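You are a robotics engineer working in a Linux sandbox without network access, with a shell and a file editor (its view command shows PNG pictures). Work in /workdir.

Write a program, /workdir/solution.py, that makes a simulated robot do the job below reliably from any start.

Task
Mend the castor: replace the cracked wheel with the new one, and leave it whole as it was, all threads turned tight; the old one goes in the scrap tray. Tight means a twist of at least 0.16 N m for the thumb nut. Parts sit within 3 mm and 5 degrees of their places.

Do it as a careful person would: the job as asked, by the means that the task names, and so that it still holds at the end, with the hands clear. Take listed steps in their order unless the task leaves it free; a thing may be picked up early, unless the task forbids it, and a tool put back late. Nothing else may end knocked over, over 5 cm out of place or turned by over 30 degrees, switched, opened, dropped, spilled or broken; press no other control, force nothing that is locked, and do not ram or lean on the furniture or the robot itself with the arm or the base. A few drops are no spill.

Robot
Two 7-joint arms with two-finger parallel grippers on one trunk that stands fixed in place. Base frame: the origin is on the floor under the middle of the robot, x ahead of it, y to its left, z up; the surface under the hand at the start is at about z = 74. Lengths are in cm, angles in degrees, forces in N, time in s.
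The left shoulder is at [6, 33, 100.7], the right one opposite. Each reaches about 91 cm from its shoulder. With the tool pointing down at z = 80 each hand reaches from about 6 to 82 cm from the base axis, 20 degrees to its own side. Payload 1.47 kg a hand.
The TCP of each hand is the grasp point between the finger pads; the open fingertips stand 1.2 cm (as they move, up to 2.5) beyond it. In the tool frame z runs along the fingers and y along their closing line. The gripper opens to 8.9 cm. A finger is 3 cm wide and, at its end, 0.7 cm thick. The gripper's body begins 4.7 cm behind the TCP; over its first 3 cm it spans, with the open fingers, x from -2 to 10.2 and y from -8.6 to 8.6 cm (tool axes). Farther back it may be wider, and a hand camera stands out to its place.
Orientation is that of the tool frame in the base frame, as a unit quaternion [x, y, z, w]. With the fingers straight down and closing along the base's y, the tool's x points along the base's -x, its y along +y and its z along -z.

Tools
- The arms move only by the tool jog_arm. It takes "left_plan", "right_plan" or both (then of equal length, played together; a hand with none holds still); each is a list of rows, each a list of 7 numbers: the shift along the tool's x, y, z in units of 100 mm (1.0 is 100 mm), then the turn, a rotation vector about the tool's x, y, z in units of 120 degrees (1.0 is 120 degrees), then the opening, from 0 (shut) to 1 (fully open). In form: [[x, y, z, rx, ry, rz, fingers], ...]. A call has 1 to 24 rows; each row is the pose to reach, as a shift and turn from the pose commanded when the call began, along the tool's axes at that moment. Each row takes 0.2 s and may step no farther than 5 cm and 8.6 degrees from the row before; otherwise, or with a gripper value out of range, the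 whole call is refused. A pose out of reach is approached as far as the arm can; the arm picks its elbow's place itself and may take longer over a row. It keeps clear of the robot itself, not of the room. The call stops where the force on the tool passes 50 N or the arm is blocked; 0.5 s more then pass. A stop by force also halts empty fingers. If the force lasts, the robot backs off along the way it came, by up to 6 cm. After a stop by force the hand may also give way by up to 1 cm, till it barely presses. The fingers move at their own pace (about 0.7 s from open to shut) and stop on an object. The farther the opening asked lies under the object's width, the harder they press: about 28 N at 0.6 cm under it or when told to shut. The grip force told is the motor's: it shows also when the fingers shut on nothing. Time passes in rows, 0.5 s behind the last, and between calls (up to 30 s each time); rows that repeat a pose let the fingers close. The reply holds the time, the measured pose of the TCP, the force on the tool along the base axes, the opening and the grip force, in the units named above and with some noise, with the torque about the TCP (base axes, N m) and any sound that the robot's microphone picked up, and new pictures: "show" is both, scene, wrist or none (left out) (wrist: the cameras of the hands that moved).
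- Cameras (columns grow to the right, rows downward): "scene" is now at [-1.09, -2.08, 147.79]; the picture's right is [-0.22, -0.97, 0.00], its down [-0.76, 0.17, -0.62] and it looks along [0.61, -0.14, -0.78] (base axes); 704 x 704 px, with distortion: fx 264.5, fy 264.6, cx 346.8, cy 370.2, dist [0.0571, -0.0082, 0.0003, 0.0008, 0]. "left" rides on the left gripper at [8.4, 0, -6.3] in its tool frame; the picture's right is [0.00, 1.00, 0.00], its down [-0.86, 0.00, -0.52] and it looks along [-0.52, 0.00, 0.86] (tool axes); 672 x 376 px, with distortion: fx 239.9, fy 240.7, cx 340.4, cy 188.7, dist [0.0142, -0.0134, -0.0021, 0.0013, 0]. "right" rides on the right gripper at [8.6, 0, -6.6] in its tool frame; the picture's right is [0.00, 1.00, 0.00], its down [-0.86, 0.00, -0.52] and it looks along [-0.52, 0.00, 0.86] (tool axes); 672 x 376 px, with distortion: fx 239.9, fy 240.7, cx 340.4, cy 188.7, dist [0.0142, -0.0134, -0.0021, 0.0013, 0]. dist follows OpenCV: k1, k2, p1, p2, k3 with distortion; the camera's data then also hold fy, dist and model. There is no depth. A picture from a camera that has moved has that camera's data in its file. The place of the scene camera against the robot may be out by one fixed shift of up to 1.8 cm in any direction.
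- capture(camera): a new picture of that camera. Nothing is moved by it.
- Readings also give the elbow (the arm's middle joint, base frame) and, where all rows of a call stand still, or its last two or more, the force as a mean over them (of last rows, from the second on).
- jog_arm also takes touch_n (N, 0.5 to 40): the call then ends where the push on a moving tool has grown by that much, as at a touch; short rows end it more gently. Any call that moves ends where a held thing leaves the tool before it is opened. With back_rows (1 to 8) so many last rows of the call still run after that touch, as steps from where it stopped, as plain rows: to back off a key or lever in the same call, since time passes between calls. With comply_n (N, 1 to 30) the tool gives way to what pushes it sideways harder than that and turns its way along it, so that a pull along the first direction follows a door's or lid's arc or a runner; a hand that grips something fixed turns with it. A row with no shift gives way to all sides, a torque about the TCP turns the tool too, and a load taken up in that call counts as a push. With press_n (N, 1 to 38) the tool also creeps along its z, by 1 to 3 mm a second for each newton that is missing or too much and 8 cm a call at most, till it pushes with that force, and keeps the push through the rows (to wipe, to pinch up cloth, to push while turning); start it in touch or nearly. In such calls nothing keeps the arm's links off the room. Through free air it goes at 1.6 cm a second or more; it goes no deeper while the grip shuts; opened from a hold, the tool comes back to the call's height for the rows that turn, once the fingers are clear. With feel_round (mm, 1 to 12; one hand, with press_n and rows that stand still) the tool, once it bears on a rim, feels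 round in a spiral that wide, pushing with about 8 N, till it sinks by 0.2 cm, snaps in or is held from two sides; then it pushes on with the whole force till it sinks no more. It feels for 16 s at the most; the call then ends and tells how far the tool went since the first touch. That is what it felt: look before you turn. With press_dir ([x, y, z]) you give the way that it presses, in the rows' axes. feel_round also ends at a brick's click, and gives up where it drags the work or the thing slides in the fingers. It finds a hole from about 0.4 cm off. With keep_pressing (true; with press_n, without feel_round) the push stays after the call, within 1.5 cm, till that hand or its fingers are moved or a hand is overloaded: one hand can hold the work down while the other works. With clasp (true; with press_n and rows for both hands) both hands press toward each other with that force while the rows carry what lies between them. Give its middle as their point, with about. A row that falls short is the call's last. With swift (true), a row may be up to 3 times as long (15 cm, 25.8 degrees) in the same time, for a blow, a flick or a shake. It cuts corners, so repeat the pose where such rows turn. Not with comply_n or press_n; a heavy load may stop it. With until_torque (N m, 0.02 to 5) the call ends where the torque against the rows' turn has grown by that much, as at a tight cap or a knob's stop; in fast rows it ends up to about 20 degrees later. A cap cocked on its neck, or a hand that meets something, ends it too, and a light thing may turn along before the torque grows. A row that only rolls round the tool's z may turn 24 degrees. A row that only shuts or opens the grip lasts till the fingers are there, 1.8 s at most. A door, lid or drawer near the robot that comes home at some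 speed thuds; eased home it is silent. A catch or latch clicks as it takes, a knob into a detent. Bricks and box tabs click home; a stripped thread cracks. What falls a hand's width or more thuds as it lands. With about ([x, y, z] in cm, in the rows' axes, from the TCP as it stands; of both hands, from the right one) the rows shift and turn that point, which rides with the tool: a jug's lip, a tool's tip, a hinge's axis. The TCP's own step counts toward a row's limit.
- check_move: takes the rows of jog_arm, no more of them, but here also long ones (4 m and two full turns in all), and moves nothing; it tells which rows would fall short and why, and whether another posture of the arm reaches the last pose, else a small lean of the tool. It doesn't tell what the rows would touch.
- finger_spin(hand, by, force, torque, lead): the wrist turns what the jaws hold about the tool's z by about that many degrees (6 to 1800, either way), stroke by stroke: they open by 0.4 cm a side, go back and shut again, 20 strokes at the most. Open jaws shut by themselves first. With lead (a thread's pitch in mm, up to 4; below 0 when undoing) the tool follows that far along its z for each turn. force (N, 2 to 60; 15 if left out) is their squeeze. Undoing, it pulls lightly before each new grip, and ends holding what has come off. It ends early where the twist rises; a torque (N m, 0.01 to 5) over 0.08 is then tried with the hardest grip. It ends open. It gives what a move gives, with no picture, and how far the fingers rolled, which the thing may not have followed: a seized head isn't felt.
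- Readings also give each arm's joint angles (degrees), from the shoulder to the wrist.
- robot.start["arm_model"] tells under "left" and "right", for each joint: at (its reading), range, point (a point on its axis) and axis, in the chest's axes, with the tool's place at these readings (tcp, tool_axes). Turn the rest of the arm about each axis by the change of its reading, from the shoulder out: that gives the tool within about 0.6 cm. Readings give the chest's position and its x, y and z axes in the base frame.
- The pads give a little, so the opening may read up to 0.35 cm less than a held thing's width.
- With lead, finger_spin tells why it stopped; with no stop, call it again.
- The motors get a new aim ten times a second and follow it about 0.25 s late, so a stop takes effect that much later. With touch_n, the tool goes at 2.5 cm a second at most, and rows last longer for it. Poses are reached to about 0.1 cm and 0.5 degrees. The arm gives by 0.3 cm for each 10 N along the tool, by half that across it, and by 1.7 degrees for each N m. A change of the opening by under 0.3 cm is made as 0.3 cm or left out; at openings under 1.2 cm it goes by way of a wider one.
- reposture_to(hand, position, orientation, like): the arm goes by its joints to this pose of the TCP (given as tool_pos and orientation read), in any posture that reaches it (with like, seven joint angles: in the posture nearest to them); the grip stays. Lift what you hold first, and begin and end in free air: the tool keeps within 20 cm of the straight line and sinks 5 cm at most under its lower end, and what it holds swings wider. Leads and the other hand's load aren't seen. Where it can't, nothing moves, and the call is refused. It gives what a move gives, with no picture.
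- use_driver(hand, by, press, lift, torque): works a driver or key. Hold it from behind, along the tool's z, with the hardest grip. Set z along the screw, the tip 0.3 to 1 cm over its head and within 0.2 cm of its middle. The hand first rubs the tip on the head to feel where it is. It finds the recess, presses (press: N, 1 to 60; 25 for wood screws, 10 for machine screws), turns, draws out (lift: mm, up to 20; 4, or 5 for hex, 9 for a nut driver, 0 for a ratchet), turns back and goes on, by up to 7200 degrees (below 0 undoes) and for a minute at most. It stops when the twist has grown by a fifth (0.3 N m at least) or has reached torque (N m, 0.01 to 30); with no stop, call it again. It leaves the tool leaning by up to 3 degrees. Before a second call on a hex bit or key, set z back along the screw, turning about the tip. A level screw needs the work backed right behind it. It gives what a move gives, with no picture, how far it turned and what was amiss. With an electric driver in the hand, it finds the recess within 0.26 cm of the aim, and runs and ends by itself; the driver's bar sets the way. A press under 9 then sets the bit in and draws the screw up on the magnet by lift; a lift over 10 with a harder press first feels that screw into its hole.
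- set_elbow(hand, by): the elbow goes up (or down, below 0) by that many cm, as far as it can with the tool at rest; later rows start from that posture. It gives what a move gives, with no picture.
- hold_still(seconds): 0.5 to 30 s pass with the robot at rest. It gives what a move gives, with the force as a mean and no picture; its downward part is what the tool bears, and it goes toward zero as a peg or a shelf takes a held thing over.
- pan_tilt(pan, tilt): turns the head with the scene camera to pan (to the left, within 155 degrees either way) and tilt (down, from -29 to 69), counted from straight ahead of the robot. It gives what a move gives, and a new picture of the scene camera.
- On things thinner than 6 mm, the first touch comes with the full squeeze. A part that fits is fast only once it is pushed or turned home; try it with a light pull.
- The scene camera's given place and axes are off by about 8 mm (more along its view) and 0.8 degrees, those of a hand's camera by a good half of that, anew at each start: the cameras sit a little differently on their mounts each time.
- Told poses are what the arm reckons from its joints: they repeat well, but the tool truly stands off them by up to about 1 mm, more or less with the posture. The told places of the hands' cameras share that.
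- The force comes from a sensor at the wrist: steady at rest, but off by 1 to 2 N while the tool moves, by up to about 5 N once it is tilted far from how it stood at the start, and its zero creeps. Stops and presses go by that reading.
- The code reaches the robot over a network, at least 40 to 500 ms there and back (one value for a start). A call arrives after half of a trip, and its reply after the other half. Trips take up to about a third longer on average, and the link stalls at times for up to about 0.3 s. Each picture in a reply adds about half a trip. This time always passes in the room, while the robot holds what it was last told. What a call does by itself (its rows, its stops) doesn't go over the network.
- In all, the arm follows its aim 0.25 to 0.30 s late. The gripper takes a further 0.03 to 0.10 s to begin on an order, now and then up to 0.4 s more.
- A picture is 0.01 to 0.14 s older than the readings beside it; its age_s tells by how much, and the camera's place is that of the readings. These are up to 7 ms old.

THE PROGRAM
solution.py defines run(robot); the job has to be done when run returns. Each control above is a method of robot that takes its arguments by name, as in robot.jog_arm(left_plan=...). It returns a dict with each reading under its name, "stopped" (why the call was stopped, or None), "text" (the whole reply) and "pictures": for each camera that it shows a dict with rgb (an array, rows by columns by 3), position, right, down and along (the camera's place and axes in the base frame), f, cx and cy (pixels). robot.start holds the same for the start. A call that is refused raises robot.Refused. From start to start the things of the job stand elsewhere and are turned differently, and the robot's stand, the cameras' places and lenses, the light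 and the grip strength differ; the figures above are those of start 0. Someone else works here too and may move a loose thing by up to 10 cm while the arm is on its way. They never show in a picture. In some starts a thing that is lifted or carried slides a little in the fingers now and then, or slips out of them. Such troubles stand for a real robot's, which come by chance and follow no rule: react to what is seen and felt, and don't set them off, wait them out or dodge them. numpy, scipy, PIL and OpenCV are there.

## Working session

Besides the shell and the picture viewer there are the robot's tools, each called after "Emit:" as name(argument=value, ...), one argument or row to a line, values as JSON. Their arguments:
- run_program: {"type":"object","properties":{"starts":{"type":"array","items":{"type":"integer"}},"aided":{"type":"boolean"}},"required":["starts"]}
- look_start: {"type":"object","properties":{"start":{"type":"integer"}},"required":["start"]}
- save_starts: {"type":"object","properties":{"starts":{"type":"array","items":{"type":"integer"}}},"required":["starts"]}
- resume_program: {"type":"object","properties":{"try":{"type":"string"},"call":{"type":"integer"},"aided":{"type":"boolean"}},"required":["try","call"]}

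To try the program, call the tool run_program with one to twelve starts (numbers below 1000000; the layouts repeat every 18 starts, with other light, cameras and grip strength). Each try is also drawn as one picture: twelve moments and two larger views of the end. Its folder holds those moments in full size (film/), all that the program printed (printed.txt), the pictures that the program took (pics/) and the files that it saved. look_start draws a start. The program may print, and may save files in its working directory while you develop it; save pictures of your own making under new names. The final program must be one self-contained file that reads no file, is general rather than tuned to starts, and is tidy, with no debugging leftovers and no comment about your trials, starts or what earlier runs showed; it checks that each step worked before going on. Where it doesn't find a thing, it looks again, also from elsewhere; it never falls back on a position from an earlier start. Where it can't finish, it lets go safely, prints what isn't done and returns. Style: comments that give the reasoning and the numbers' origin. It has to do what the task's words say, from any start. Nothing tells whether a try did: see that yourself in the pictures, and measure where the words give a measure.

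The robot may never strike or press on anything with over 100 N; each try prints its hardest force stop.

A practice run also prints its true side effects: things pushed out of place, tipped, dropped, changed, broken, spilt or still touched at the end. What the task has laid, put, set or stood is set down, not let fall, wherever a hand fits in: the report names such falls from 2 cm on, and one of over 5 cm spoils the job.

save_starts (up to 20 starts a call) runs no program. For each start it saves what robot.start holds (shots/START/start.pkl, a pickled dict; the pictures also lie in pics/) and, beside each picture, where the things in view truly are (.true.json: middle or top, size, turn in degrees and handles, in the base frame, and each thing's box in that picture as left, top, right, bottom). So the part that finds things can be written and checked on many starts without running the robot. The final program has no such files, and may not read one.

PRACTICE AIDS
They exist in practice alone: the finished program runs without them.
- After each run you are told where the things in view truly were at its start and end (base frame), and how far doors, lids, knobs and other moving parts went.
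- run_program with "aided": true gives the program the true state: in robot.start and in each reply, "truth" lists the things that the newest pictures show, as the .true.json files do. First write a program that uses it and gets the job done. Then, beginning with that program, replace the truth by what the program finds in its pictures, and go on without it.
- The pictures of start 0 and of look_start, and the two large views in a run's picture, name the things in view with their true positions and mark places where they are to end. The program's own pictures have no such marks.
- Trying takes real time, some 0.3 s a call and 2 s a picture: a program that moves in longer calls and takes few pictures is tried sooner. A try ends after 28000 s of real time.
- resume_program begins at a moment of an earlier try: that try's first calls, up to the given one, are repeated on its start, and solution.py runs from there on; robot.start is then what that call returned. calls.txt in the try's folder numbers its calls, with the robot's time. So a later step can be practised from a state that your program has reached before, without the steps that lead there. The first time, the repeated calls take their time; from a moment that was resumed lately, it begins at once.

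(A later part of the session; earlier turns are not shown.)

```bash
cd /workdir; wc -l dev/p*.py; cat dev/p3_job.py
```

```text
  441 dev/p1_vision.py
  187 dev/p2_hand.py
  682 dev/p3_job.py
 1310 total


# ------------------------------------------------------------------------ the job

WHEELS = (OLD, NEW)
BUILD_ORDER = (NEW, COLLAR, NUT, CAP)
TIGHT = 0.25       # N m; half as much again as asked, for the wrist sensor's noise.
NUT_TRAVEL = 0.9   # From where its thread begins to where it is tight: six turns.
HOVER = 15.5       # Over the table, the TCP's height at which open fingers clear the cap by 1 cm,
TRAVEL = 18.8      # and that at which a held wheel clears the axle by as much.


class Job:
    def __init__(self, robot):
        self.robot = robot
        self.hands = [Hand(robot, "left"), Hand(robot, "right")]
        self.table = TABLE
        self.head_view, self.head_shift = None, np.zeros(3)
        self.axle = self.stand = self.worker = self.tray = None
        self.place = {}      # The last known pose of each part that no hand holds.
        self.unsure = set()  # Parts that may have left that place.
        self.fast = set()    # Parts that are screwed or pushed home again.
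        self.tried = {}      # For each part, the tool's poses that haven't got it.

    # ---- what is known

    def level(self, point, height):
        return at_height(point, self.table + height)

    def seat(self, part):
        return Pose(self.level(self.axle, part.seat))

    def on_axle(self, pose):
        return apart(pose.at, self.axle) < 0.6 and pose.at[2] > self.table + 4

    @property
    def stack(self):
        """The parts on the axle, from the bottom up."""
        return sorted((part for part, pose in self.place.items() if self.on_axle(pose)),
                      key=lambda part: self.place[part].at[2])

    @property
    def strays(self):
        """Small parts that have fallen where the castor's wheel is, or will be, in the way."""
        return [part for part, pose in self.place.items()
                if part not in WHEELS and not self.on_axle(pose) and apart(pose.at, self.axle) < 10.5]

    def gap_under(self, part):
        return self.place[part].at[2] - self.seat(part).at[2]

    @property
    def in_order(self):
        """Whether the axle holds the beginning of the mended stack, each part well down."""
        stack = self.stack
        return (tuple(stack) == BUILD_ORDER[:len(stack)]
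                and all(self.gap_under(part) < 0.5 + NUT_TRAVEL * (part is NUT) for part in stack))

    @property
    def scrapped(self):
        """Flat on the tray's floor the wheel has 1.7 cm of play to each side."""
        pose = self.place.get(OLD)
        return bool(pose and self.tray and apart(pose.at, self.tray.at) < 3 and pose.tilt < 5
                    and pose.at[2] < self.table + TRAY_FLOOR + OLD.half + 0.6)

    def nearer(self, point):
        return min(self.hands, key=lambda hand: apart(hand.shoulder, point))

    def hand_for(self, point, wished):
        return wished if apart(wished.shoulder, point) < REACH - 3 else self.nearer(point)

    # ---- getting about

    def rise(self, hand):
        if hand.aim.at[2] < self.table + TRAVEL - 0.3:
            hand.go(self.level(hand.aim.at, TRAVEL), rest=0)

    def travel(self, hand, goal):
        """Go to a pose above the work, passing over everything on the table.  A long turn
        is begun on the way and ended there, so that it goes the right way round."""
        wound = hand.joints[6] + 180
        angle = hand.roll(goal) - wound
        if apart(hand.aim.at, goal.at) > 4 or abs(angle) > 100:
            self.rise(hand)
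            over = at_height(goal.at, max(goal.at[2], self.table + TRAVEL))
            if abs(angle) > 100:
                hand.go(over, hand.facing(over, wound + 70 * np.sign(angle)), rest=0)
                hand.roll_to(hand.roll(goal))
            hand.go(over, goal.rot, rest=0)
        hand.go(goal.at, goal.rot)

    def park(self, hand):
        """Out to its own side, clear of the work and of the head's view."""
        point = self.level([54, 50 * hand.side], 32)
        if np.linalg.norm(hand.aim.at - point) > 3:
            self.rise(hand)
            hand.opening = FULL_OPEN
            self.travel(hand, Pose(point, hand.facing(point)))
        if abs(hand.joints[2]) > 45:
            # With the elbow right over the arm's line, no joint nears its stop later.
            with suppress(self.robot.Refused):
                hand.read(self.robot.reposture_to(
                    hand=hand.name, position=point.tolist(), orientation=hand.facing(point).as_quat().tolist(),
                    like=[-20, 10, 0, 90, 0, 80, ROLL - 180]))
                hand.aim = hand.pose

    def make_room(self, hand=None):
        """Park the empty hands, except this one."""
        for other in self.hands:
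            if other is not hand and not other.part:
                self.park(other)

    def hover(self, hand, point, roll):
        """A picture from above a point, or from as near as the reach and the leaflet allow."""
        self.make_room(hand)
        if hand.opening < FULL_OPEN:
            self.rise(hand)
            hand.open(FULL_OPEN)
        out = at_height([min(point[0], self.axle[0] + 8), point[1]], 0) - at_height(hand.shoulder, 0)
        point = self.level(hand.shoulder + unit(out) * np.clip(np.linalg.norm(out), 28, REACH), HOVER)
        self.travel(hand, Pose(point, hand.facing(point, roll)))
        return hand.look()

    # ---- measuring the castor

    def overview(self, pan=0, tilt=50):
        self.make_room()
        picture = self.robot.pan_tilt(pan=pan, tilt=tilt)["pictures"]["scene"]
        self.head_view = View(picture, np.add(picture["position"], self.head_shift))

    def spot_castor(self, view, grid):
        at, contrast = spot_wheel(view, grid, self.table + OLD.seat + OLD.half, OLD)
        return at if contrast > RING_CONTRAST else None

    def calibrate(self, hand, views, spread):
        """Find the camera's true mount, and how far off the castor's place is, from views
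        at several rolls: the mount's error turns with the hand, the castor doesn't."""
        things = [(COVERED_WHEEL, self.seat(OLD)), (NUT.shape, self.seat(NUT)), (CAP.shape, self.seat(CAP))]

        def model(x):
            for view in views:
                view.set_mount(x[:6])
            return [(shape, Pose(pose.at + x[6:])) for shape, pose in things]

        x, share = fit(views, model, [*hand.mount, 0, 0, 0], [0.6, 0.6, 1, 0.6, 0.6, 0.6, *spread],
                       (20, 10, 5, 2.5, 2))
        if share < 0.5:
            raise Snag(f"the {hand.name} camera's views of the castor don't agree")
        hand.mount = x[:6]
        return x[6:]

    def feel_cap(self):
        """The height of the cap's top, felt with the shut fingers."""
        hand = self.worker
        above = self.level(self.axle, CAP.seat + CAP.half + tip_length(0) + 1.5)
        self.travel(hand, Pose(above, hand.facing(above)))
        hand.open(0.0)
        if not hand.touch(-2.5 * UP, speed=0.6):
            raise Snag("the fingers didn't meet the cap")
        return hand.pose.at[2] - tip_length(0)

    def measure_castor(self):
        """Place the axle to a fraction of a millimetre, and the table with it."""
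        for pan, tilt in ((0, 50), (20, 45), (-20, 45), (0, 35)):
            self.overview(pan, tilt)
            self.axle = rough = self.spot_castor(self.head_view, Grid((20, -70), (95, 70), 0.4))
            if rough is not None:
                break
        else:
            raise Snag("the castor isn't to be seen")
        # Where both reach it alike, the left hand works: the new wheel lies on its side.
        self.worker, helper = sorted(self.hands, key=lambda hand: apart(hand.shoulder, rough) - hand.side / 2)
        views = [self.hover(self.worker, rough - [3, 0, 0], ROLL)]
        self.axle = self.spot_castor(views[0], Grid(rough - 15, rough + 15, 0.25))
        if self.axle is None:
            raise Snag("the castor isn't where the head saw it")
        views += [self.hover(self.worker, self.axle, roll) for roll in (170, 110, 50)]
        self.axle = self.axle + self.calibrate(self.worker, views, (1, 1, 0.3))
        self.table = self.feel_cap() - CAP.seat - CAP.half
        self.axle = self.axle + self.calibrate(self.worker, views, (1, 1, 1e-4))
        more = [self.hover(helper, self.axle, roll) for roll in (40, 80, 120)]
        self.calibrate(helper, more, (0.02, 0.02, 1e-4))
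        self.stand = spot_stand(views + more, self.level(self.axle, 0))
        self.head_shift = at_height(self.axle - rough, 0)
        self.place = {part: self.seat(part) for part in (OLD, COLLAR, NUT, CAP)}

    # ---- finding loose things

    def plausible(self, point):
        """Over the table's free part, short of the leaflet with its drawings of the parts."""
        return (-44 < point[0] - self.axle[0] < 16 and abs(point[1] - self.axle[1]) < 70
                and -1 < point[2] - self.table < 16)

    def spot(self, view, part, near, within):
        """Rough places of a part in one view, the nearest first."""
        if part in WHEELS:
            grid = Grid(near - within, near + within, 0.25 + within / 400)
            at, contrast = max((spot_wheel(view, grid, self.table + top, part) for top in (3.8, 5.4, 7.0, 8.6)),
                               key=lambda pair: pair[1])
            places = [at] if contrast > RING_CONTRAST else []
        else:
            places = []
            for ray, distance in spot_blobs(view, part):
                low, high = (self.table + np.array([part.half, 13]) - view.at[2]) / min(ray[2], -0.1)
                if 0.6 * high < distance < 1.7 * low:
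                    places.append(view.at + ray * (low if distance > 0.8 * low else max(distance, high)))
        return sorted((at for at in places if self.plausible(at) and apart(at, near) < within),
                      key=lambda at: apart(at, near))

    def likelihood(self, part, pose):
        """A small part's outline is much the same either way up, at a height 5 mm apart.
        It can't be inside the table, and most likely stands on it or on the axle."""
        if part in WHEELS:
            return 0.0
        gap = pose.place(part.shape.corners)[:, 2].min() - self.table
        stands = abs(gap) < 0.2 or (self.on_axle(pose) and pose.tilt < 8)
        return 0.1 * stands + 0.03 * (pose.tilt < 8) - (gap < -0.3)

    def measure(self, views, part, near):
        """A part's pose from two views, or None."""
        if part in WHEELS:
            starts = [Pose(at) for at in self.spot(views[-1], part, near, 14)]
        else:
            starts = [Pose(at, rot) for at in cross_blobs(views, part) if self.plausible(at)
                      for rot in part.lies]
        fits = [fit_pose(views, part.shape, start, (1, 1, 1), 10) for start in starts]
        # Kept level, a wheel's fit isn't drawn to the inner edge of its shiny rim.
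        fits += [fit_pose(views, part.shape, start, (1, 1, 1), 1e-3) for start in starts[:part in WHEELS]]
        pose, share = max(fits, key=lambda pair: pair[1] + self.likelihood(part, pair[0]), default=(None, 0))
        if share < 0.45:
            return None
        if pose.tilt > 90 and part is not CAP:  # The others are the same either way up.
            pose = Pose(pose.at, pose.rot * DOWN)
        if pose.tilt < 8 and self.on_axle(pose):
            return Pose(at_height(self.axle, pose.at[2]))
        if pose.tilt < 8 and abs(pose.at[2] - self.table - part.half) < 0.25:
            return fit_pose(views, part.shape, Pose(self.level(pose.at, part.half)), (1, 1, 1e-4), 1e-3)[0]
        return pose

    def locate(self, hand, part, guess):
        """Look for a part round a guess, from up to three sides."""
        for roll in (ROLL - 55, ROLL + 35, ROLL + 125):
            view = self.hover(hand, guess, roll)
            for at in self.spot(view, part, guess, 22)[:1]:
                first = view if apart(at, guess) < 4 else self.hover(hand, at, roll)
                pose = self.measure([first, self.hover(hand, at, roll + 55)], part, at)
                if pose:
                    return pose
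        return None

    def guesses(self, part):
        """Where it last was; where the head sees it; then the table, bit by bit."""
        if part in self.place:
            yield self.place[part].at
        self.overview()
        yield from self.spot(self.head_view, part, self.axle, 70)[:3]
        for step in ((0, 0), (-22, 0), (0, 24), (0, -24), (-24, 32), (-24, -32)):
            yield self.axle + [*step, 0]

    def find(self, part, wished):
        """Measure where a part is, with the wished hand if that reaches it.  Gives the
        hand that was used, whose errors then cancel in the grip."""
        for guess in self.guesses(part):
            hand = self.hand_for(guess, wished)
            pose = self.locate(hand, part, guess)
            if pose:
                self.place[part] = pose
                self.unsure.discard(part)
                return hand
        if part in WHEELS or not self.stack:
            raise Lost(f"the {part.name} is nowhere to be seen")
        self.place[part] = Pose(self.level(self.axle, part.half))
        self.unsure.discard(part)
        raise Snag(f"the {part.name} must have fallen through the wheel's spokes")

    def spot_tray(self):
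        grid = Grid((15, -75), (self.axle[0] + 30, 75), 0.4)
        for pan in (-25, 25, 0):
            guess, cover = spot_tray(self.head_view, grid, self.table)
            if cover > 0.3:  # With the wheel in it, half of it is still red.
                return fit_tray([self.head_view], guess, (6, 3, 2))[0]
            self.overview(pan)
        raise Snag("the tray isn't to be seen")

    def find_tray(self):
        """Measure the tray with an empty hand: a held wheel fills the camera's view."""
        at = self.spot_tray().at
        hand = self.nearer(at)
        views = [self.hover(hand, at, roll) for roll in (ROLL - 55, ROLL)]
        guess, _ = spot_tray(views[-1], Grid(at - 30, at + 30, 0.4), self.table)
        tray, share = fit_tray(views, guess, (24, 12, 6, 3))
        if share < 0.2 or apart(tray.at, at) > 3:
            raise Snag("the tray isn't where the head saw it")
        self.tray = tray

    def free_spot(self, part, wish, hands):
        """The bare place nearest to a wish that has room for a part and the fingers."""
        grid = Grid(self.axle - [45, 45, 0], self.axle + [5, 45, 0], 0.5)
        free = bare(self.head_view.plan(grid, self.table))
        free &= grid.away(self.axle) > (10 if part in WHEELS else 13)  # Room for the hand's body.
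        for other, pose in self.place.items():
            free &= grid.away(pose.at) > other.radius
        room = cv2.distanceTransform(np.pad(free, 1).astype(np.uint8), cv2.DIST_L2, 5)[1:-1, 1:-1] * grid.cell
        cost = grid.away(wish) + 10 * np.maximum(0, part.radius + 4.5 - room)
        for hand in hands:
            cost += 10 * np.maximum(0, np.abs(grid.away(hand.shoulder) - 48) - 14)
< truncated lines 311-347 >
...ing) / 90 + aside, -0.7, 0.7)
        z = tip_length(part.width) + (0.5 - 1.3 * abs(nx) - x * nx) / min(nz, -0.3)
        return Pose(pose.at + normal * (tips + 0.5) - rot.apply([x, 0, z]), rot)

    def way_out(self, part, tool):
        """From a grip back into free air: along the tool, but straight up from the axle."""
        way = UP if self.on_axle(self.place[part]) else -tool.axis
        return way * min((self.table + HOVER + 1.5 - tool.at[2]) / way[2], 14)

    def plan_grip(self, hand, part, goal=None):
        """The plainest grip that the arm reaches, that keeps clear of the neighbours, that
        hasn't failed yet, and with which the part can be brought upright to the goal."""
        pose, obstacles = self.place[part], self.obstacles(part)
        if 8 < pose.tilt < 165:  # The pads have to close square to its axis.
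            square = hand.side * (heading(pose.axis) - hand.bearing(pose.at))
            rolls = [square % 360, (square + 180) % 360]
        else:
            rolls = range(30, 331, 15)
        leans = [0] if part in self.stack else range(LEANS[0], LEANS[1] + 1, 5)

        def judge(roll, lean, aside):
            tool = self.grip_pose(hand, part, roll, lean, aside)
            hold, before = hold_of(tool, pose), tool.at + self.way_out(part, tool)
            fails = (not 25 < roll < 335) + sum(not hand.reaches(Pose(at, tool.rot))
                                                for at in (tool.at, before, self.level(before, TRAVEL)))
            again = sum(apart(tool.at, old.at) < 2 and (tool.rot.inv() * old.rot).magnitude() < 0.4
                        for old in self.tried.get(part, []))
            short = goal is not None and not self.can_carry(hand, hold, goal)
            unrighted = abs(hold[2] - np.clip(hold[2], *LEANS))
            return (1000 * fails + 200 * self.clash(tool, part, obstacles) + 100 * short + 60 * again
                    + 2 * unrighted + abs(hold[2]) + abs(lean) / 2 + 10 * abs(aside) + abs(roll - ROLL) / 20), tool

        cost, tool = min((judge(*grip) for grip in product(rolls, leans, (0, -0.6, 0.6))),
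                         key=lambda pair: pair[0])
        if cost > 1000:
            raise Snag(f"the {part.name} is out of reach")
        return tool

    def reach_for(self, hand, part, tool):
        """Bring the half-open fingers round a part, feeling their way.  Gives the way back."""
        self.make_room(hand)
        way = self.way_out(part, tool)
        self.rise(hand)
        hand.opening = part.width + 1.8
        self.travel(hand, Pose(tool.at + way, tool.rot))
        if not hand.touch(tool.at + 2.5 * unit(way) - hand.aim.at, 4, speed=2.5):
            hand.touch(tool.at - hand.aim.at, speed=1.5)
        if np.linalg.norm(hand.pose.at - tool.at) > 0.45:
            raise Snag(f"the fingers met something on their way to the {part.name}")
        return way

    def pick(self, hand, part, goal=None):
        pose = self.place[part]
        self.unsure.add(part)
        self.fast.discard(part)
        tool = self.plan_grip(hand, part, goal)
        self.tried.setdefault(part, []).append(tool)
        way_out = self.reach_for(hand, part, tool)
        if part is NUT and self.on_axle(pose):
            pose = self.unscrew(hand)
        hand.grip(part, pose)
        del self.place[part], self.tried[part]
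        self.unsure.discard(part)
        if self.on_axle(pose):
            self.draw_off(hand)
        else:
            hand.check_hold(fresh=True)
            hand.go(hand.aim.at + unit(way_out), speed=5, rest=0)
            hand.go(hand.aim.at + way_out - unit(way_out), speed=10, rest=0)

    @staticmethod
    def carry_pose(hand, hold, point):
        """The tool's pose that has a part so held upright, or as nearly as can be, with its
        middle at point.  A tool that leans back does so toward the shoulder."""
        lean = np.clip(hold[2], *LEANS)
        rot = hand.facing(point, 180 if lean < -8 else ROLL, lean)
        return Pose(point - rot.apply([hold[0], 0, hold[1]]), rot)

    def can_carry(self, hand, hold, point):
        tool = self.carry_pose(hand, hold, point)
        return hand.reaches(Pose(self.level(tool.at, TRAVEL), tool.rot))

    def carry(self, hand, point):
        """Bring the held part high over a point, and see how it sits by now."""
        tool = self.carry_pose(hand, hand.hold, point)
        self.travel(hand, Pose(self.level(tool.at, TRAVEL), tool.rot))
        return hand.check_hold()

    def let_go(self, hand):
        part = hand.part
        self.place[part] = hand.carried
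        hand.open(part.width + 1.8)
        hand.go(hand.aim.at + 2 * UP, speed=5, rest=0)
        self.rise(hand)

    def put_down(self, hand, spot):
        """Lower the held part onto the surface at spot, and let go once it bears."""
        part = hand.part
        seen = self.carry(hand, spot)
        tool = self.carry_pose(hand, hand.hold, spot + part.half * UP)
        hand.go(at_height(tool.at, hand.aim.at[2]), tool.rot, rest=0)
        # A leaning finger's corner may touch first, and an unseen part may have slid.
        slack = 0.6 + np.sin(np.radians(180 - tool.tilt)) + (not seen)
        if not hand.touch((tool.at[2] + slack + 0.4 - hand.aim.at[2]) * UP, 4, speed=2.5):
            hand.touch(-(slack + 1.4) * UP)
        if hand.pose.at[2] > tool.at[2] + slack:
            raise Snag(f"something is in the way of the {part.name}")
        if hand.carried.tilt > 5 or not seen:
            self.unsure.add(part)
        self.let_go(hand)

    def put_away(self, hand):
        """Wheels go where both hands reach them; small parts beside that place."""
        part = hand.part
        if part in WHEELS:
            spot = self.free_spot(part, [self.axle[0] - 22, 0], self.hands)
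        else:
            spot = self.free_spot(part, self.axle + [-17, 12 * self.worker.side, 0], [hand, self.worker])
        self.put_down(hand, spot)

    def set_aside(self, part):
        hand = self.worker if part in self.stack else self.find(part, self.worker)
        self.pick(hand, part)
        self.put_away(hand)

    def fetch(self, part, hand, goal):
        """Get a part into this hand, held so that it can go to the goal.  Tells whether
        it is; otherwise it has been laid where, and as, that hand can take it."""
        taker = self.worker
        if part not in self.stack:
            taker = self.find(part, hand)
            if (part in self.stack + self.strays or (part is OLD and self.scrapped)
                    or taker is not self.hand_for(self.place[part].at, hand)):
                return False
        self.pick(taker, part, goal if taker is hand else None)
        if taker is hand and self.can_carry(hand, hand.hold, goal):
            return True
        self.put_away(taker)
        return False

    # ---- stripping the axle

    def unscrew(self, hand):
        """Turn the nut off, at two turns or so to a call; gives its pose."""
        hold = hold_of(hand.pose, self.place[NUT])
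        for _ in range(7):
            hand.spin(-900)
            if "come off" in hand.text:
                return held_pose(hand.pose, hold)
        raise Snag("the nut doesn't come off")

    def draw_off(self, hand):
        """Slide the held part up and off the axle, easing any jam."""
        part = hand.part
        for _ in range(5):
            rest = self.table + AXLE_TOP + 1.0 + part.half - hand.carried.at[2]
            # The cap lets go at about 10 N.
            if not hand.touch(rest * UP, 20 if part is CAP else 10, speed=1 if part is CAP else 2.5):
                return
            hand.move(hand.aim.at - 0.1 * UP + at_height(hand.force, 0) * 0.02)
        raise Snag(f"the {part.name} jams on the axle")

    def scrap(self):
        """The cracked wheel goes into the tray, by way of the table if that takes both hands."""
        hand = self.nearer(self.spot_tray().at)
        if hand is self.worker or OLD not in self.stack:
            self.find_tray()
            goal = self.level(self.tray.at, TRAY_FLOOR)
        else:
            goal = None
        if not self.scrapped and self.fetch(OLD, hand, goal):
            self.put_down(hand, goal)
            self.unsure.add(OLD)
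            self.find(OLD, hand)

    # ---- building up

    def thread_on(self, hand):
        """Slide the held part down the axle till it bears on what is below."""
        part = hand.part
        top = self.level(self.axle, AXLE_TOP + part.half)  # Resting on the axle's end.
        seen = self.carry(hand, top)
        for _ in range(4):
            if not seen or abs(hand.hold[2]) > 12 or abs(hand.hold[0]) > 1:
                raise Snag(f"the {part.name} sits badly in the fingers")
            tool = self.carry_pose(hand, hand.hold, top + 0.6 * UP)
            hand.go(tool.at, tool.rot, speed=10, rest=2)
            hand.check_hold()
            tool = self.carry_pose(hand, hand.hold, top + 0.4 * UP)
            hand.go(tool.at, tool.rot)
            if hand.touch(-0.95 * UP, speed=0.6):
                # Feeling round finds the hole from 3 mm; farther off it would tip the part.
                if hand.check_hold() and apart(hand.carried.at, self.axle) < 0.25:
                    hand.press(8, feel_round=2.5)
            if hand.check_hold() and hand.carried.at[2] < top[2] - 0.35:
                break
            hand.go(at_height(hand.aim.at, tool.at[2] + 0.6), speed=5)
            seen = hand.check_hold()
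        else:
            raise Snag(f"the {part.name} doesn't find the axle")
        end = self.seat(part).at[2] + NUT_TRAVEL * (part is NUT)
        for _ in range(4):
            left = hand.carried.at[2] - end
            if left > 0.8:
                hand.touch((0.6 - left) * UP, 5, speed=2)
            hand.press(8)
            if hand.carried.at[2] < end + 0.3:
                return
        raise Snag(f"the {part.name} sticks on the axle")

    def screw_down(self, hand):
        self.reach_for(hand, NUT, self.plan_grip(hand, NUT))
        self.unsure.add(NUT)
        for _ in range(7):
            hand.spin(900, torque=TIGHT)
            if "torque asked for" in hand.text:
                self.find(NUT, hand)
                if NUT in self.stack and self.gap_under(NUT) < 0.3:
                    return
                break
        raise Snag("the nut isn't tight down on the collar")

    def snap_on(self, hand):
        """Push the cap home with the shut fingers, then try it with a light pull."""
        self.unsure.add(CAP)
        for newtons in (22, 34):
            self.feel_cap()
            hand.press(newtons)
            self.reach_for(hand, CAP, self.plan_grip(hand, CAP))
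            hand.grip(CAP, self.place[CAP])
            holds = hand.touch(0.6 * UP, speed=0.4)
            if not holds:
                hand.touch(-1.0 * UP, speed=0.6)
            self.let_go(hand)
            if holds:
                self.unsure.discard(CAP)
                return
        raise Snag("the cap doesn't snap home")

    def fasten(self):
        for part in self.stack:
            if part in (NUT, CAP) and part not in self.fast:
                (self.screw_down if part is NUT else self.snap_on)(self.worker)
                self.fast.add(part)

    def put_on(self, part):
        hand = self.worker
        if self.fetch(part, hand, self.axle):
            self.thread_on(hand)
            self.unsure.add(part)
            self.let_go(hand)
            self.find(part, hand)

    # ---- the course of the job

    def still_scrapped(self):
        """A last look with the head, in case someone has shifted the tray or the wheel."""
        tray = self.spot_tray()
        if any(apart(at, tray.at) < 4 for at in self.spot(self.head_view, OLD, tray.at, 14)):
            return True
        self.find_tray()
        self.find(OLD, self.nearer(tray.at))
        return self.scrapped

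    def step(self):
        """Do the next thing that is due.  Tells whether all is done."""
        if not self.place:
            self.measure_castor()
        self.overview()
        holders = [hand for hand in self.hands if hand.part]
        if holders:
            self.put_away(holders[0])
            return False
        for part in list(self.unsure):
            self.find(part, self.worker)
        stack, strays = self.stack, self.strays
        # A stray on top of the wheel is taken from there; else the wheel has to come off.
        loose = [part for part in strays if not stack or (
            self.place[part].at[2] > self.table + NEW.seat and len(self.tried.get(part, [])) < 3)]
        if loose:
            self.set_aside(loose[0])
        elif (strays or not self.in_order) and stack[-1] is not OLD:
            self.set_aside(stack[-1])
        elif not self.scrapped:
            self.scrap()
        elif len(self.stack) < len(BUILD_ORDER):
            self.fasten()
            self.put_on(BUILD_ORDER[len(self.stack)])
            if self.in_order:
                self.fasten()
        else:
            self.fasten()
            return self.still_scrapped()
        return False

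    def back_off(self):
        """After a snag: leave go of a part that is on the axle, and lift the hands clear."""
        for hand in self.hands:
            part = hand.part
            if part:
                pose = hand.carried
                if hand.has_lost or (self.on_axle(pose) and pose.at[2] - part.half < self.table + AXLE_TOP - 0.4):
                    self.place[part], hand.part = pose, None
                    self.unsure.add(part)
            if not hand.part:
                hand.open(min(hand.width + 1.8, FULL_OPEN))
            if hand.aim.at[2] < self.table + TRAVEL - 0.3:
                hand.touch(self.level(hand.aim.at, TRAVEL) - hand.aim.at, 15, speed=2.5)

    def undone(self):
        stack = self.stack if self.in_order else []
        return (["the cracked wheel isn't in the tray"] * (not self.scrapped)
                + [f"the {part.name} isn't fitted" for part in BUILD_ORDER
                   if part not in stack or (part in (NUT, CAP) and part not in self.fast)])

    def run(self):
        troubles = (Snag, self.robot.Refused)
        why = "too many steps"
        for _ in range(36):  # Without a snag the job takes ten.
            try:
                if self.step():
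                    self.make_room()
                    print("Done: the castor is mended and the cracked wheel is in the tray.")
                    return
            except Lost as lost:
                why = lost
                break
            except troubles as snag:
                why = snag
                with suppress(*troubles):
                    self.back_off()
        for hand in self.hands:
            with suppress(*troubles):
                if hand.part:
                    self.put_away(hand)
                self.park(hand)
        print(f"Not done ({why}):", "; ".join(self.undone()))


def run(robot):
    Job(robot).run()
```

```bash
cd /workdir; cat dev/p2_hand.py; cat dev/x_drop.py; cat dev/l.sh; cat dev/build.sh
```

```text
# -------------------------------------------------------------------------- hands

FULL_OPEN = 8.88
DOWN = Rotation.from_quat([0, 1, 0, 0])
ROLL = 90.0          # The usual turn of the hand against its arm; the wrist stops at 5 and 355.
LEANS = (-60, 30)    # Beyond these the wrist, or the camera's side, would meet the table.
REACH = 69.0         # From the shoulder, seen from above, with the fingers straight down.


def tip_length(opening):
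    """How far the fingertips stand beyond the TCP, as felt on the table."""
    return float(np.interp(opening, [2.1, 3.6, 5.0, 7.0, 8.9], [2.5, 2.45, 2.3, 1.88, 1.2]))


def between(a, b, share):
    return Pose(a.at + share * (b.at - a.at),
                a.rot * Rotation.from_rotvec(share * (a.rot.inv() * b.rot).as_rotvec()))


def hold_of(tool, pose):
    """How a part sits between the pads: its middle's x and z in tool axes, and its
    swing, which is the lean that the tool needs for the part to be upright."""
    back = tool.rot.inv()
    (x, _, z), axis = back.apply(pose.at - tool.at), back.apply(pose.axis)
    return np.array([x, z, np.degrees(np.arctan2(-axis[0], -axis[2]))])


def held_pose(tool, hold):
    return Pose(tool.place(np.array([hold[0], 0, hold[1]])), tool.rot * turn([0, 1, 0], hold[2] + 180))


class Hand:
    """One arm with its gripper and camera, moved to poses in the base frame."""

    def __init__(self, robot, name):
        start = robot.start
        self.robot, self.name = robot, name
        self.side = 1 if name == "left" else -1
        self.shoulder = np.add(start["chest position"], start["arm_model"][name]["point"][0])
        self.part = self.hold = None  # What it holds, and how.
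        self.read(start)
        self.aim, self.opening = self.pose, self.width
        view = View(self.pictures[name])
        self.mount = np.append(view.told_axes.inv().apply(view.at - self.pose.at), np.zeros(3))

    def read(self, reply):
        self.pose = Pose(np.array(reply[self.name + "_tool_pos"], float),
                         Rotation.from_quat(reply[self.name + "_orientation"]))
        self.force = np.array(reply[self.name + "_contact_force"], float)
        self.width = reply[self.name + "_gripper_width"]
        self.joints = reply[self.name + "_joint angles"]
        self.text, self.pictures = reply["text"], reply.get("pictures")

    def look(self):
        """A picture at rest.  The camera is placed from the TCP, as its told place has
        an offset of its own."""
        self.jog([self.aim], show="wrist")
        return View(self.pictures[self.name], self.pose.at, self.mount)

    @property
    def carried(self):
        return held_pose(self.pose, self.hold)

    @property
    def has_lost(self):
        return self.part is not None and self.width < self.part.width - 0.6

    def bearing(self, point):
        return heading(point - self.shoulder)

    def facing(self, point, roll=ROLL, lean=0.0):
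        """Fingers down at this point, turned by roll against the arm (at 0 the camera is
        on the shoulder's side), and leaning so as to lower the camera's side."""
        return turn(UP, self.bearing(point) + self.side * roll) * turn([0, -1, 0], lean) * DOWN

    def roll(self, pose):
        return self.side * (heading(pose.rot.apply([0, 1, 0])) - 90 - self.bearing(pose.at)) % 360

    def reaches(self, pose):
        """From arm_model: the wrist's middle is 24.7 behind the TCP and 7.6 nearer
        the shoulder.  The arm counts as stretched when it is 64.3 from the shoulder."""
        arm = pose.at - 24.7 * pose.axis - self.shoulder
        outward = unit(arm - (arm @ pose.axis) * pose.axis)
        return np.linalg.norm(arm - 7.6 * outward) < 64.0

    def jog(self, poses, **how):
        """Run through these poses in one call.  Tells whether it was stopped."""
        first, last, back = self.aim, poses[-1], self.aim.rot.inv()
        rows = [[*back.apply(pose.at - first.at) / 10, *(back * pose.rot).as_rotvec(degrees=True) / 120,
                 min(1.0, self.opening / FULL_OPEN)] for pose in poses]
        reply = self.robot.jog_arm(**{self.name + "_plan": np.array(rows).tolist()}, **how)
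        self.read(reply)
        # Rows count from the commanded pose, which no reading tells, so it is tracked here.
        way = last.at - first.at
        if "on the row's line" in self.text and way @ way > 1e-6:
            self.aim = between(first, last, (self.pose.at - first.at) @ way / (way @ way))
        elif reply["stopped"] or "out of reach" in self.text:
            self.aim = self.pose
        elif np.linalg.norm(self.force) < 3:
            # Unloaded, the tool hunts by 0.5 mm round its aim: trust each reading a little.
            self.aim = between(last, self.pose, 0.3 if np.linalg.norm(last.at - self.pose.at) < 0.3 else 1)
        else:
            self.aim = last
        if self.has_lost:
            raise Snag(f"the {self.part.name} has left the fingers")
        return bool(reply["stopped"])

    def follow(self, poses, **how):
        return any(self.jog(piece, **how) for piece in np.array_split(poses, -(-len(poses) // 20)))

    def move(self, point, rot=None, speed=20.0, rest=1, **how):
        """Go straight to a pose at speed cm/s.  Tells whether the move was stopped."""
        first, goal = self.aim, Pose(np.array(point, float), self.aim.rot if rot is None else rot)
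        angle = np.degrees((first.rot.inv() * goal.rot).magnitude())
        count = int(np.ceil(max(np.linalg.norm(goal.at - first.at) / (0.2 * speed), angle / 8, 1)))
        return self.follow([between(first, goal, k / count) for k in range(1, count + 1)] + [goal] * rest, **how)

    def go(self, point, rot=None, **how):
        """A move through free air, which has to arrive.  Falling short puts the aim right,
        so that is worth a second try."""
        for _ in range(2):
            if self.move(point, rot, **how):
                break
            if np.linalg.norm(self.pose.at - point) < 0.6:
                return
        raise Snag(f"the {self.name} hand didn't get to {np.round(point)}")

    def roll_to(self, roll):
        """Turn on the spot, by the way that doesn't cross the wrist's stop."""
        wound = self.joints[6] + 180
        angle = roll - wound - ((self.roll(self.aim) - wound + 180) % 360 - 180)
        steps = np.linspace(0, self.side * angle, int(abs(angle) / 8) + 2)[1:]
        self.follow([Pose(self.aim.at, turn(UP, step) * self.aim.rot) for step in steps])

    def touch(self, shift, newtons=3.0, speed=1.0):
        """Move by shift, ending at a touch; tells whether there was one.  A stop comes
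        0.25 s late, which at 1 cm/s adds 6 N."""
        return self.move(self.aim.at + shift, speed=speed, touch_n=newtons)

    def press(self, newtons, **how):
        """Push straight down with this force for a second, then take the push off.
        Out at the castor the arm gives by 0.75 cm for each 10 N."""
        rot = self.aim.rot
        self.jog([self.aim] * 5, press_n=newtons, press_dir=rot.inv().apply(-UP).tolist(), **how)
        self.aim = Pose(self.pose.at - 0.075 * self.force[2] * UP, rot)
        self.move(self.pose.at)

    def open(self, opening):
        self.part, self.opening = None, opening
        self.jog([self.aim] * 2)

    def grip(self, part, pose):
        """Shut the fingers on a part; its width tells whether it is there."""
        self.opening = 0.0
        self.jog([self.aim] * 3)
        if abs(self.width - part.width) > 0.35:
            raise Snag(f"the fingers shut to {self.width} cm, not on the {part.name}")
        self.part, self.hold = part, hold_of(self.pose, pose)

    def spin(self, degrees, **how):
        self.read(self.robot.finger_spin(hand=self.name, by=degrees, force=20,
                                         lead=PITCH if degrees > 0 else -PITCH, **how))
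        self.aim, self.opening = self.pose, self.width

    def check_hold(self, fresh=False):
        """See how the part sits in the fingers, and tell whether it shows there.  One camera
        is a poor judge of depth, so the likely change is tried first: in a fresh grip the
        part is off to the side if at all, and a carried one slides with its weight."""
        view, shape = self.look(), self.part.held_shape
        down = self.pose.rot.inv().apply(-UP)
        changes = np.array([[down[0], down[2], 0], [down[2], -down[0], 0], [0, 0, 1]])

        def refit(spread):
            x, share = fit([view], lambda x: [(shape, held_pose(self.pose, self.hold + x @ changes))],
                           np.zeros(3), spread, (16, 8, 4, 2))
            return self.hold + x @ changes, share

        hold, share = refit([0.01, 0.5, 0.5] if fresh else [0.5, 0.01, 0.5])
        if share < 0.7:
            other, better = refit([0.5, 0.5, 8])
            if better > max(0.6, share + 0.15):
                hold, share = other, better
        if share > 0.4:
            self.hold = hold
        return share > 0.4

# fault injection: let parts go above the castor
_DROPS = []; _JOB = []
_init = Job.__init__
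def _new_init(self, robot):
    _init(self, robot); _JOB.append(self)
    rng = np.random.default_rng(int(robot.start['pictures']['scene']['rgb'][100:110, 100:110].sum()))
    kinds = [(CAP, 1), (NUT, 1), (COLLAR, 1), (CAP, -1), (NUT, -1), (COLLAR, -1), (OLD, 1), (NEW, -1)]
    for i in rng.permutation(len(kinds))[:3]:
        _DROPS.append((*kinds[i], rng.uniform(0, 11)))
    print('drops', [(p.name, d, round(r, 1)) for p, d, r in _DROPS])
Job.__init__ = _new_init
_jog = Hand.jog
def _drop_jog(self, poses, **how):
    job = _JOB[0] if _JOB else None
    if self.part and job and not how and self.aim.at[2] > job.table + 17:
        for d in _DROPS:
            part, way, rad = d
            if part is not self.part: continue
            r = [apart(p.at, job.axle) for p in [self.aim, *poses]]
            ks = [k for k in range(len(poses)) if (r[k] - rad) * way <= 0 < (r[k + 1] - rad) * way]
            if not ks: continue
            _DROPS.remove(d); k = ks[0]
            first, back = self.aim, self.aim.rot.inv()
            seq = [first, *poses]; cut = between(seq[k], seq[k + 1], (rad - r[k]) / (r[k + 1] - r[k]))
            ps = list(poses[:k]) + [cut] + [between(cut, seq[k + 1], 0.5)] * 4
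            rows = [[*back.apply(p.at - first.at) / 10, *(back * p.rot).as_rotvec(degrees=True) / 120, 0.0 if i <= k else (part.width + 0.8) / FULL_OPEN] for i, p in enumerate(ps)]
            self.read(self.robot.jog_arm(**{self.name + '_plan': np.array(rows).tolist()})); self.aim = self.pose
            _LOG.append(f'DROP {part.name} {way} {rad:.1f}')
            return _jog(self, [self.aim] * 3)
    return _jog(self, poses, **how)
Hand.jog = _drop_jog
# l.sh RUN FROM TO : the log between two call numbers
awk -v a=$2 -v b=$3 '/^  [0-9]+ /{n=$1} n>=a && n<=b' /workdir/runs/$1/log.txt | sed 's/(\(right\|left\) hand): the force on the tool changed.*//; s/jog_arm //' | grep -v '^< fit' | cut -c1-${4:-210}
cd /workdir
cat dev/p1_vision.py dev/p2_hand.py dev/p3_job.py > dev/final.py
if [ "$1" = final ]; then cp dev/final.py solution.py; else cat dev/final.py dev/harness.py $2 > solution.py; fi
python3 -m py_compile solution.py && echo built $(wc -l < dev/final.py)
```

```bash
cd /workdir; sed -n 305,352p dev/p3_job.py; cat dev/harness.py
```

```text
            cost += 10 * np.maximum(0, np.abs(grid.away(hand.shoulder) - 48) - 14)
        return grid.best(-cost, self.table)[0]

    # ---- handling parts

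    def obstacles(self, part):
        """Points on all that the hand has to keep clear of when it takes this part.
        A grip on the axle is always clear of the castor itself."""
        stacked = part in self.stack
        points = [np.zeros((0, 3)) if stacked else self.stand.place(STAND)]
        if self.tray:
            corners = self.tray.place(rounded_square(TRAY_HALF - 0.3, TRAY_RIM))
            points += [corners + share * (np.roll(corners, 1, 0) - corners) for share in np.arange(0, 1, 0.1)]
        for other, pose in self.place.items():
            if other is not part and not (stacked and other in self.stack):
                radii = (other.radius, 5.6, 1.8) if other in WHEELS else (other.radius,)  # Tyre, rim, hub.
                points += [pose.place(circle(radius, z)) for radius in radii for z in (0, other.half)]
        return np.vstack(points)

    @staticmethod
    def clash(tool, part, obstacles):
        """How deep the deepest obstacle lies inside the hand, with some room to spare."""
        x, y, z = tool.rot.inv().apply(obstacles - tool.at).T
        fingers = np.min([1.7 - abs(x), part.width / 2 + 2.2 - z.clip(max=0) * 0.8 - abs(y),
                          tip_length(part.width) + 0.1 - z], axis=0)
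        body = np.min([6.8 - abs(x - 4.1), 9.3 - abs(y), -4 - z], axis=0)
        wrist = np.minimum(5 - np.hypot(x, y), -7 - z)
        return np.max([fingers, body, wrist], initial=0)

    def grip_pose(self, hand, part, roll, lean, aside):
        """The tool's pose with the lower corner of the fingertips just clear of what the
        part stands on, and the part well inside the pads, which are 2.6 cm wide."""
        pose = self.place[part]
        rot = hand.facing(pose.at, roll, lean)
        normal, tips = (pose.axis, part.tips) if pose.tilt < 45 else (UP, CAP.tips)
        nx, _, nz = rot.inv().apply(normal)
        swing = np.clip(hold_of(Pose(pose.at, rot), pose)[2], *LEANS)
        x = np.clip((lean + swing) / 90 + aside, -0.7, 0.7)
        z = tip_length(part.width) + (0.5 - 1.3 * abs(nx) - x * nx) / min(nz, -0.3)
        return Pose(pose.at + normal * (tips + 0.5) - rot.apply([x, 0, z]), rot)

    def way_out(self, part, tool):
        """From a grip back into free air: along the tool, but straight up from the axle."""
        way = UP if self.on_axle(self.place[part]) else -tool.axis
        return way * min((self.table + HOVER + 1.5 - tool.at[2]) / way[2], 14)

    def plan_grip(self, hand, part, goal=None):
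        """The plainest grip that the arm reaches, that keeps clear of the neighbours, that


# ======== practice logger (not part of the final program) ========
import pickle as _pk, time as _time, traceback as _tb
_LOG = []; _BEST = [0]
_NAMES = {'cap': 'axle cap', 'thumb nut': 'thumb nut', 'collar': 'brass collar', 'cracked wheel': 'cracked wheel', 'new wheel': 'new wheel'}
class _Spy:
    def __init__(s, robot):
        s._r = robot; s.start = robot.start; s.Refused = robot.Refused; s.n = 0; s.truth = {}; s.t = 0; s.reads = {}; s.note(robot.start)
    def note(s, r):
        s.t = r.get('time', s.t)
        for t in r.get('truth') or []:
            if 'centre' in t: s.truth[t['name']] = t
    def __getattr__(s, name):
        f = getattr(s._r, name)
        def call(**kw):
            r = f(**kw); s.n += 1; s.note(r)
            h = 'left' if 'left_plan' in kw else 'right' if 'right_plan' in kw else kw.get('hand', kw.get('camera'))
            extra = [l for l in r['text'].split('\n') if not l.startswith(('time', 'left_', 'right_', 'chest', 'head', 'left joints', 'right joints'))]
            opts = {k: (round(v, 2) if isinstance(v, float) else v) for k, v in kw.items() if not k.endswith('_plan') and k not in ('hand', 'camera', 'press_dir', 'position', 'orientation', 'like')}
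            if h in ('left', 'right') and name != 'capture':
                _LOG.append(f"  {s.n} {s.t} {name} {h[0]} {opts or ''} p{r[h+'_tool_pos']} F{r[h+'_contact_force']} w{r[h+'_gripper_width']} g{r[h+'_grasp_force']} J{[round(j) for j in r[h+'_joint angles']]} {[e[:170] for e in extra] or ''}")
            else: _LOG.append(f"  {s.n} {s.t} {name} {h} {extra or ''}")
            if name in ('capture', 'pan_tilt') or kw.get('show'):
                _LOG.append('      T ' + '; '.join(f"{t['name'][:9]} {t['centre']} {t.get('tilt')}" for t in r.get('truth') or [] if 'centre' in t and t['name'] in _NAMES.values()))
                s.reads[s.n] = ({k: v for k, v in r.items() if k not in ('pictures', 'text')}, h)
            return r
        return call
def _fmt(v):
    if isinstance(v, Pose): return f"Pose({np.round(v.at, 2).tolist()},tilt {v.tilt:.1f} yaw {heading(v.rot.apply([1, 0, 0])):.0f})"
    if isinstance(v, np.ndarray): return str(np.round(v, 2).tolist()) if v.size < 10 else 'arr'
    if isinstance(v, (Part, Hand)): return v.name
    if isinstance(v, (float, np.floating)): return f"{v:.2f}"
    if isinstance(v, (tuple, list)): return '(' + ', '.join(_fmt(x) for x in v[:4]) + ')'
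    if isinstance(v, (bool, np.bool_, int, str, type(None))): return str(v)
    return '_'
def _wrap(owner, name, spy):
    f = getattr(owner, name) if isinstance(owner, type) else owner[name]
    def g(*a, **k):
        args = ', '.join(_fmt(x) for x in a if _fmt(x) != '_')
        if name == 'measure': _BEST[0] = 0
        if isinstance(owner, type) and name not in ('check_hold', 'measure', 'spot'): _LOG.append(f"> {name}({args})")
        try: r = f(*a, **k)
        except (Snag, Lost, spy.Refused) as e:
            if not getattr(e, 'told', 0): e.told = 1; _LOG.append(f"!! {spy.n} t={spy.t} SNAG in {name}: {e}")
            raise
        if r is not None and name not in ('check_hold', 'measure'): _LOG.append(f"< {name} = {_fmt(r)}")
        if name == 'check_hold' and a[0].part:
            h = a[0]; c = h.carried; t = spy.truth.get(_NAMES[h.part.name])
            _LOG.append(f"HOLD {spy.n} {h.part.name} ok={r} {'fresh' if k else ''} hold {np.round(h.hold, 2).tolist()} est {_fmt(c)}" + (f" err {np.round(c.at - t['centre'], 2).tolist()} true tilt {t['tilt']}" if t else ''))
        if name == 'measure':
            t = spy.truth.get(_NAMES[a[2].name])
            _LOG.append(f"SEEN {spy.n} {a[2].name} {_fmt(r)} share {_BEST[0]:.2f}" + (f" err {np.round(r.at - t['centre'], 2).tolist()}" if t and r else '') + (f" true {t['centre']} tilt {t['tilt']}" if t else ''))
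        if name == 'calibrate': _LOG.append(f"CAL {a[1].name} {np.round(a[1].mount, 2).tolist()} table {a[0].table:.2f} axle {np.round(a[0].axle + r, 2).tolist()}")
        return r
    if isinstance(owner, type): setattr(owner, name, g)
    else: owner[name] = g
_run = run
def run(robot):
    spy = _Spy(robot); t0 = _time.process_time()
    for n, f in list(vars(Job).items()):
        if type(f).__name__ == 'function' and n not in _QUIET and not n.startswith('_'): _wrap(Job, n, spy)
    _wrap(Hand, 'check_hold', spy)
    for n in ('spot_tray', 'fit_tray', 'spot_stand'): _wrap(globals(), n, spy)
    def _fit(*a, _f=fit, **k):
        r = _f(*a, **k); _BEST[0] = max(_BEST[0], r[1]) if len(a[2]) == 5 else r[1]
        if len(a[2]) != 5: _LOG.append(f"< fit {_fmt(r)}")
        return r
    globals()['fit'] = _fit
    try: _run(spy)
    except Exception: _LOG.append(_tb.format_exc()); print(_tb.format_exc()[-900:])
    open('log.txt', 'w').write('\n'.join(_LOG) + '\n'); _pk.dump(getattr(spy, 'reads', {}), open('reads.pkl', 'wb'))
    print('snags:', len([l for l in _LOG if l.startswith('!!')]), [l[3:100] for l in _LOG if l.startswith('!!')][:4], 'cpu', round(_time.process_time() - t0))
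_QUIET = {'seat', 'clash', 'likelihood', 'way_out', 'travel', 'park', 'carry_pose', 'grip_pose', 'nearer', 'overview', 'run', 'level', 'rise', 'obstacles', 'on_axle', 'gap_under', 'hand_for', 'make_room', 'plausible', 'guesses', 'can_carry', 'hover', 'carry'}
```

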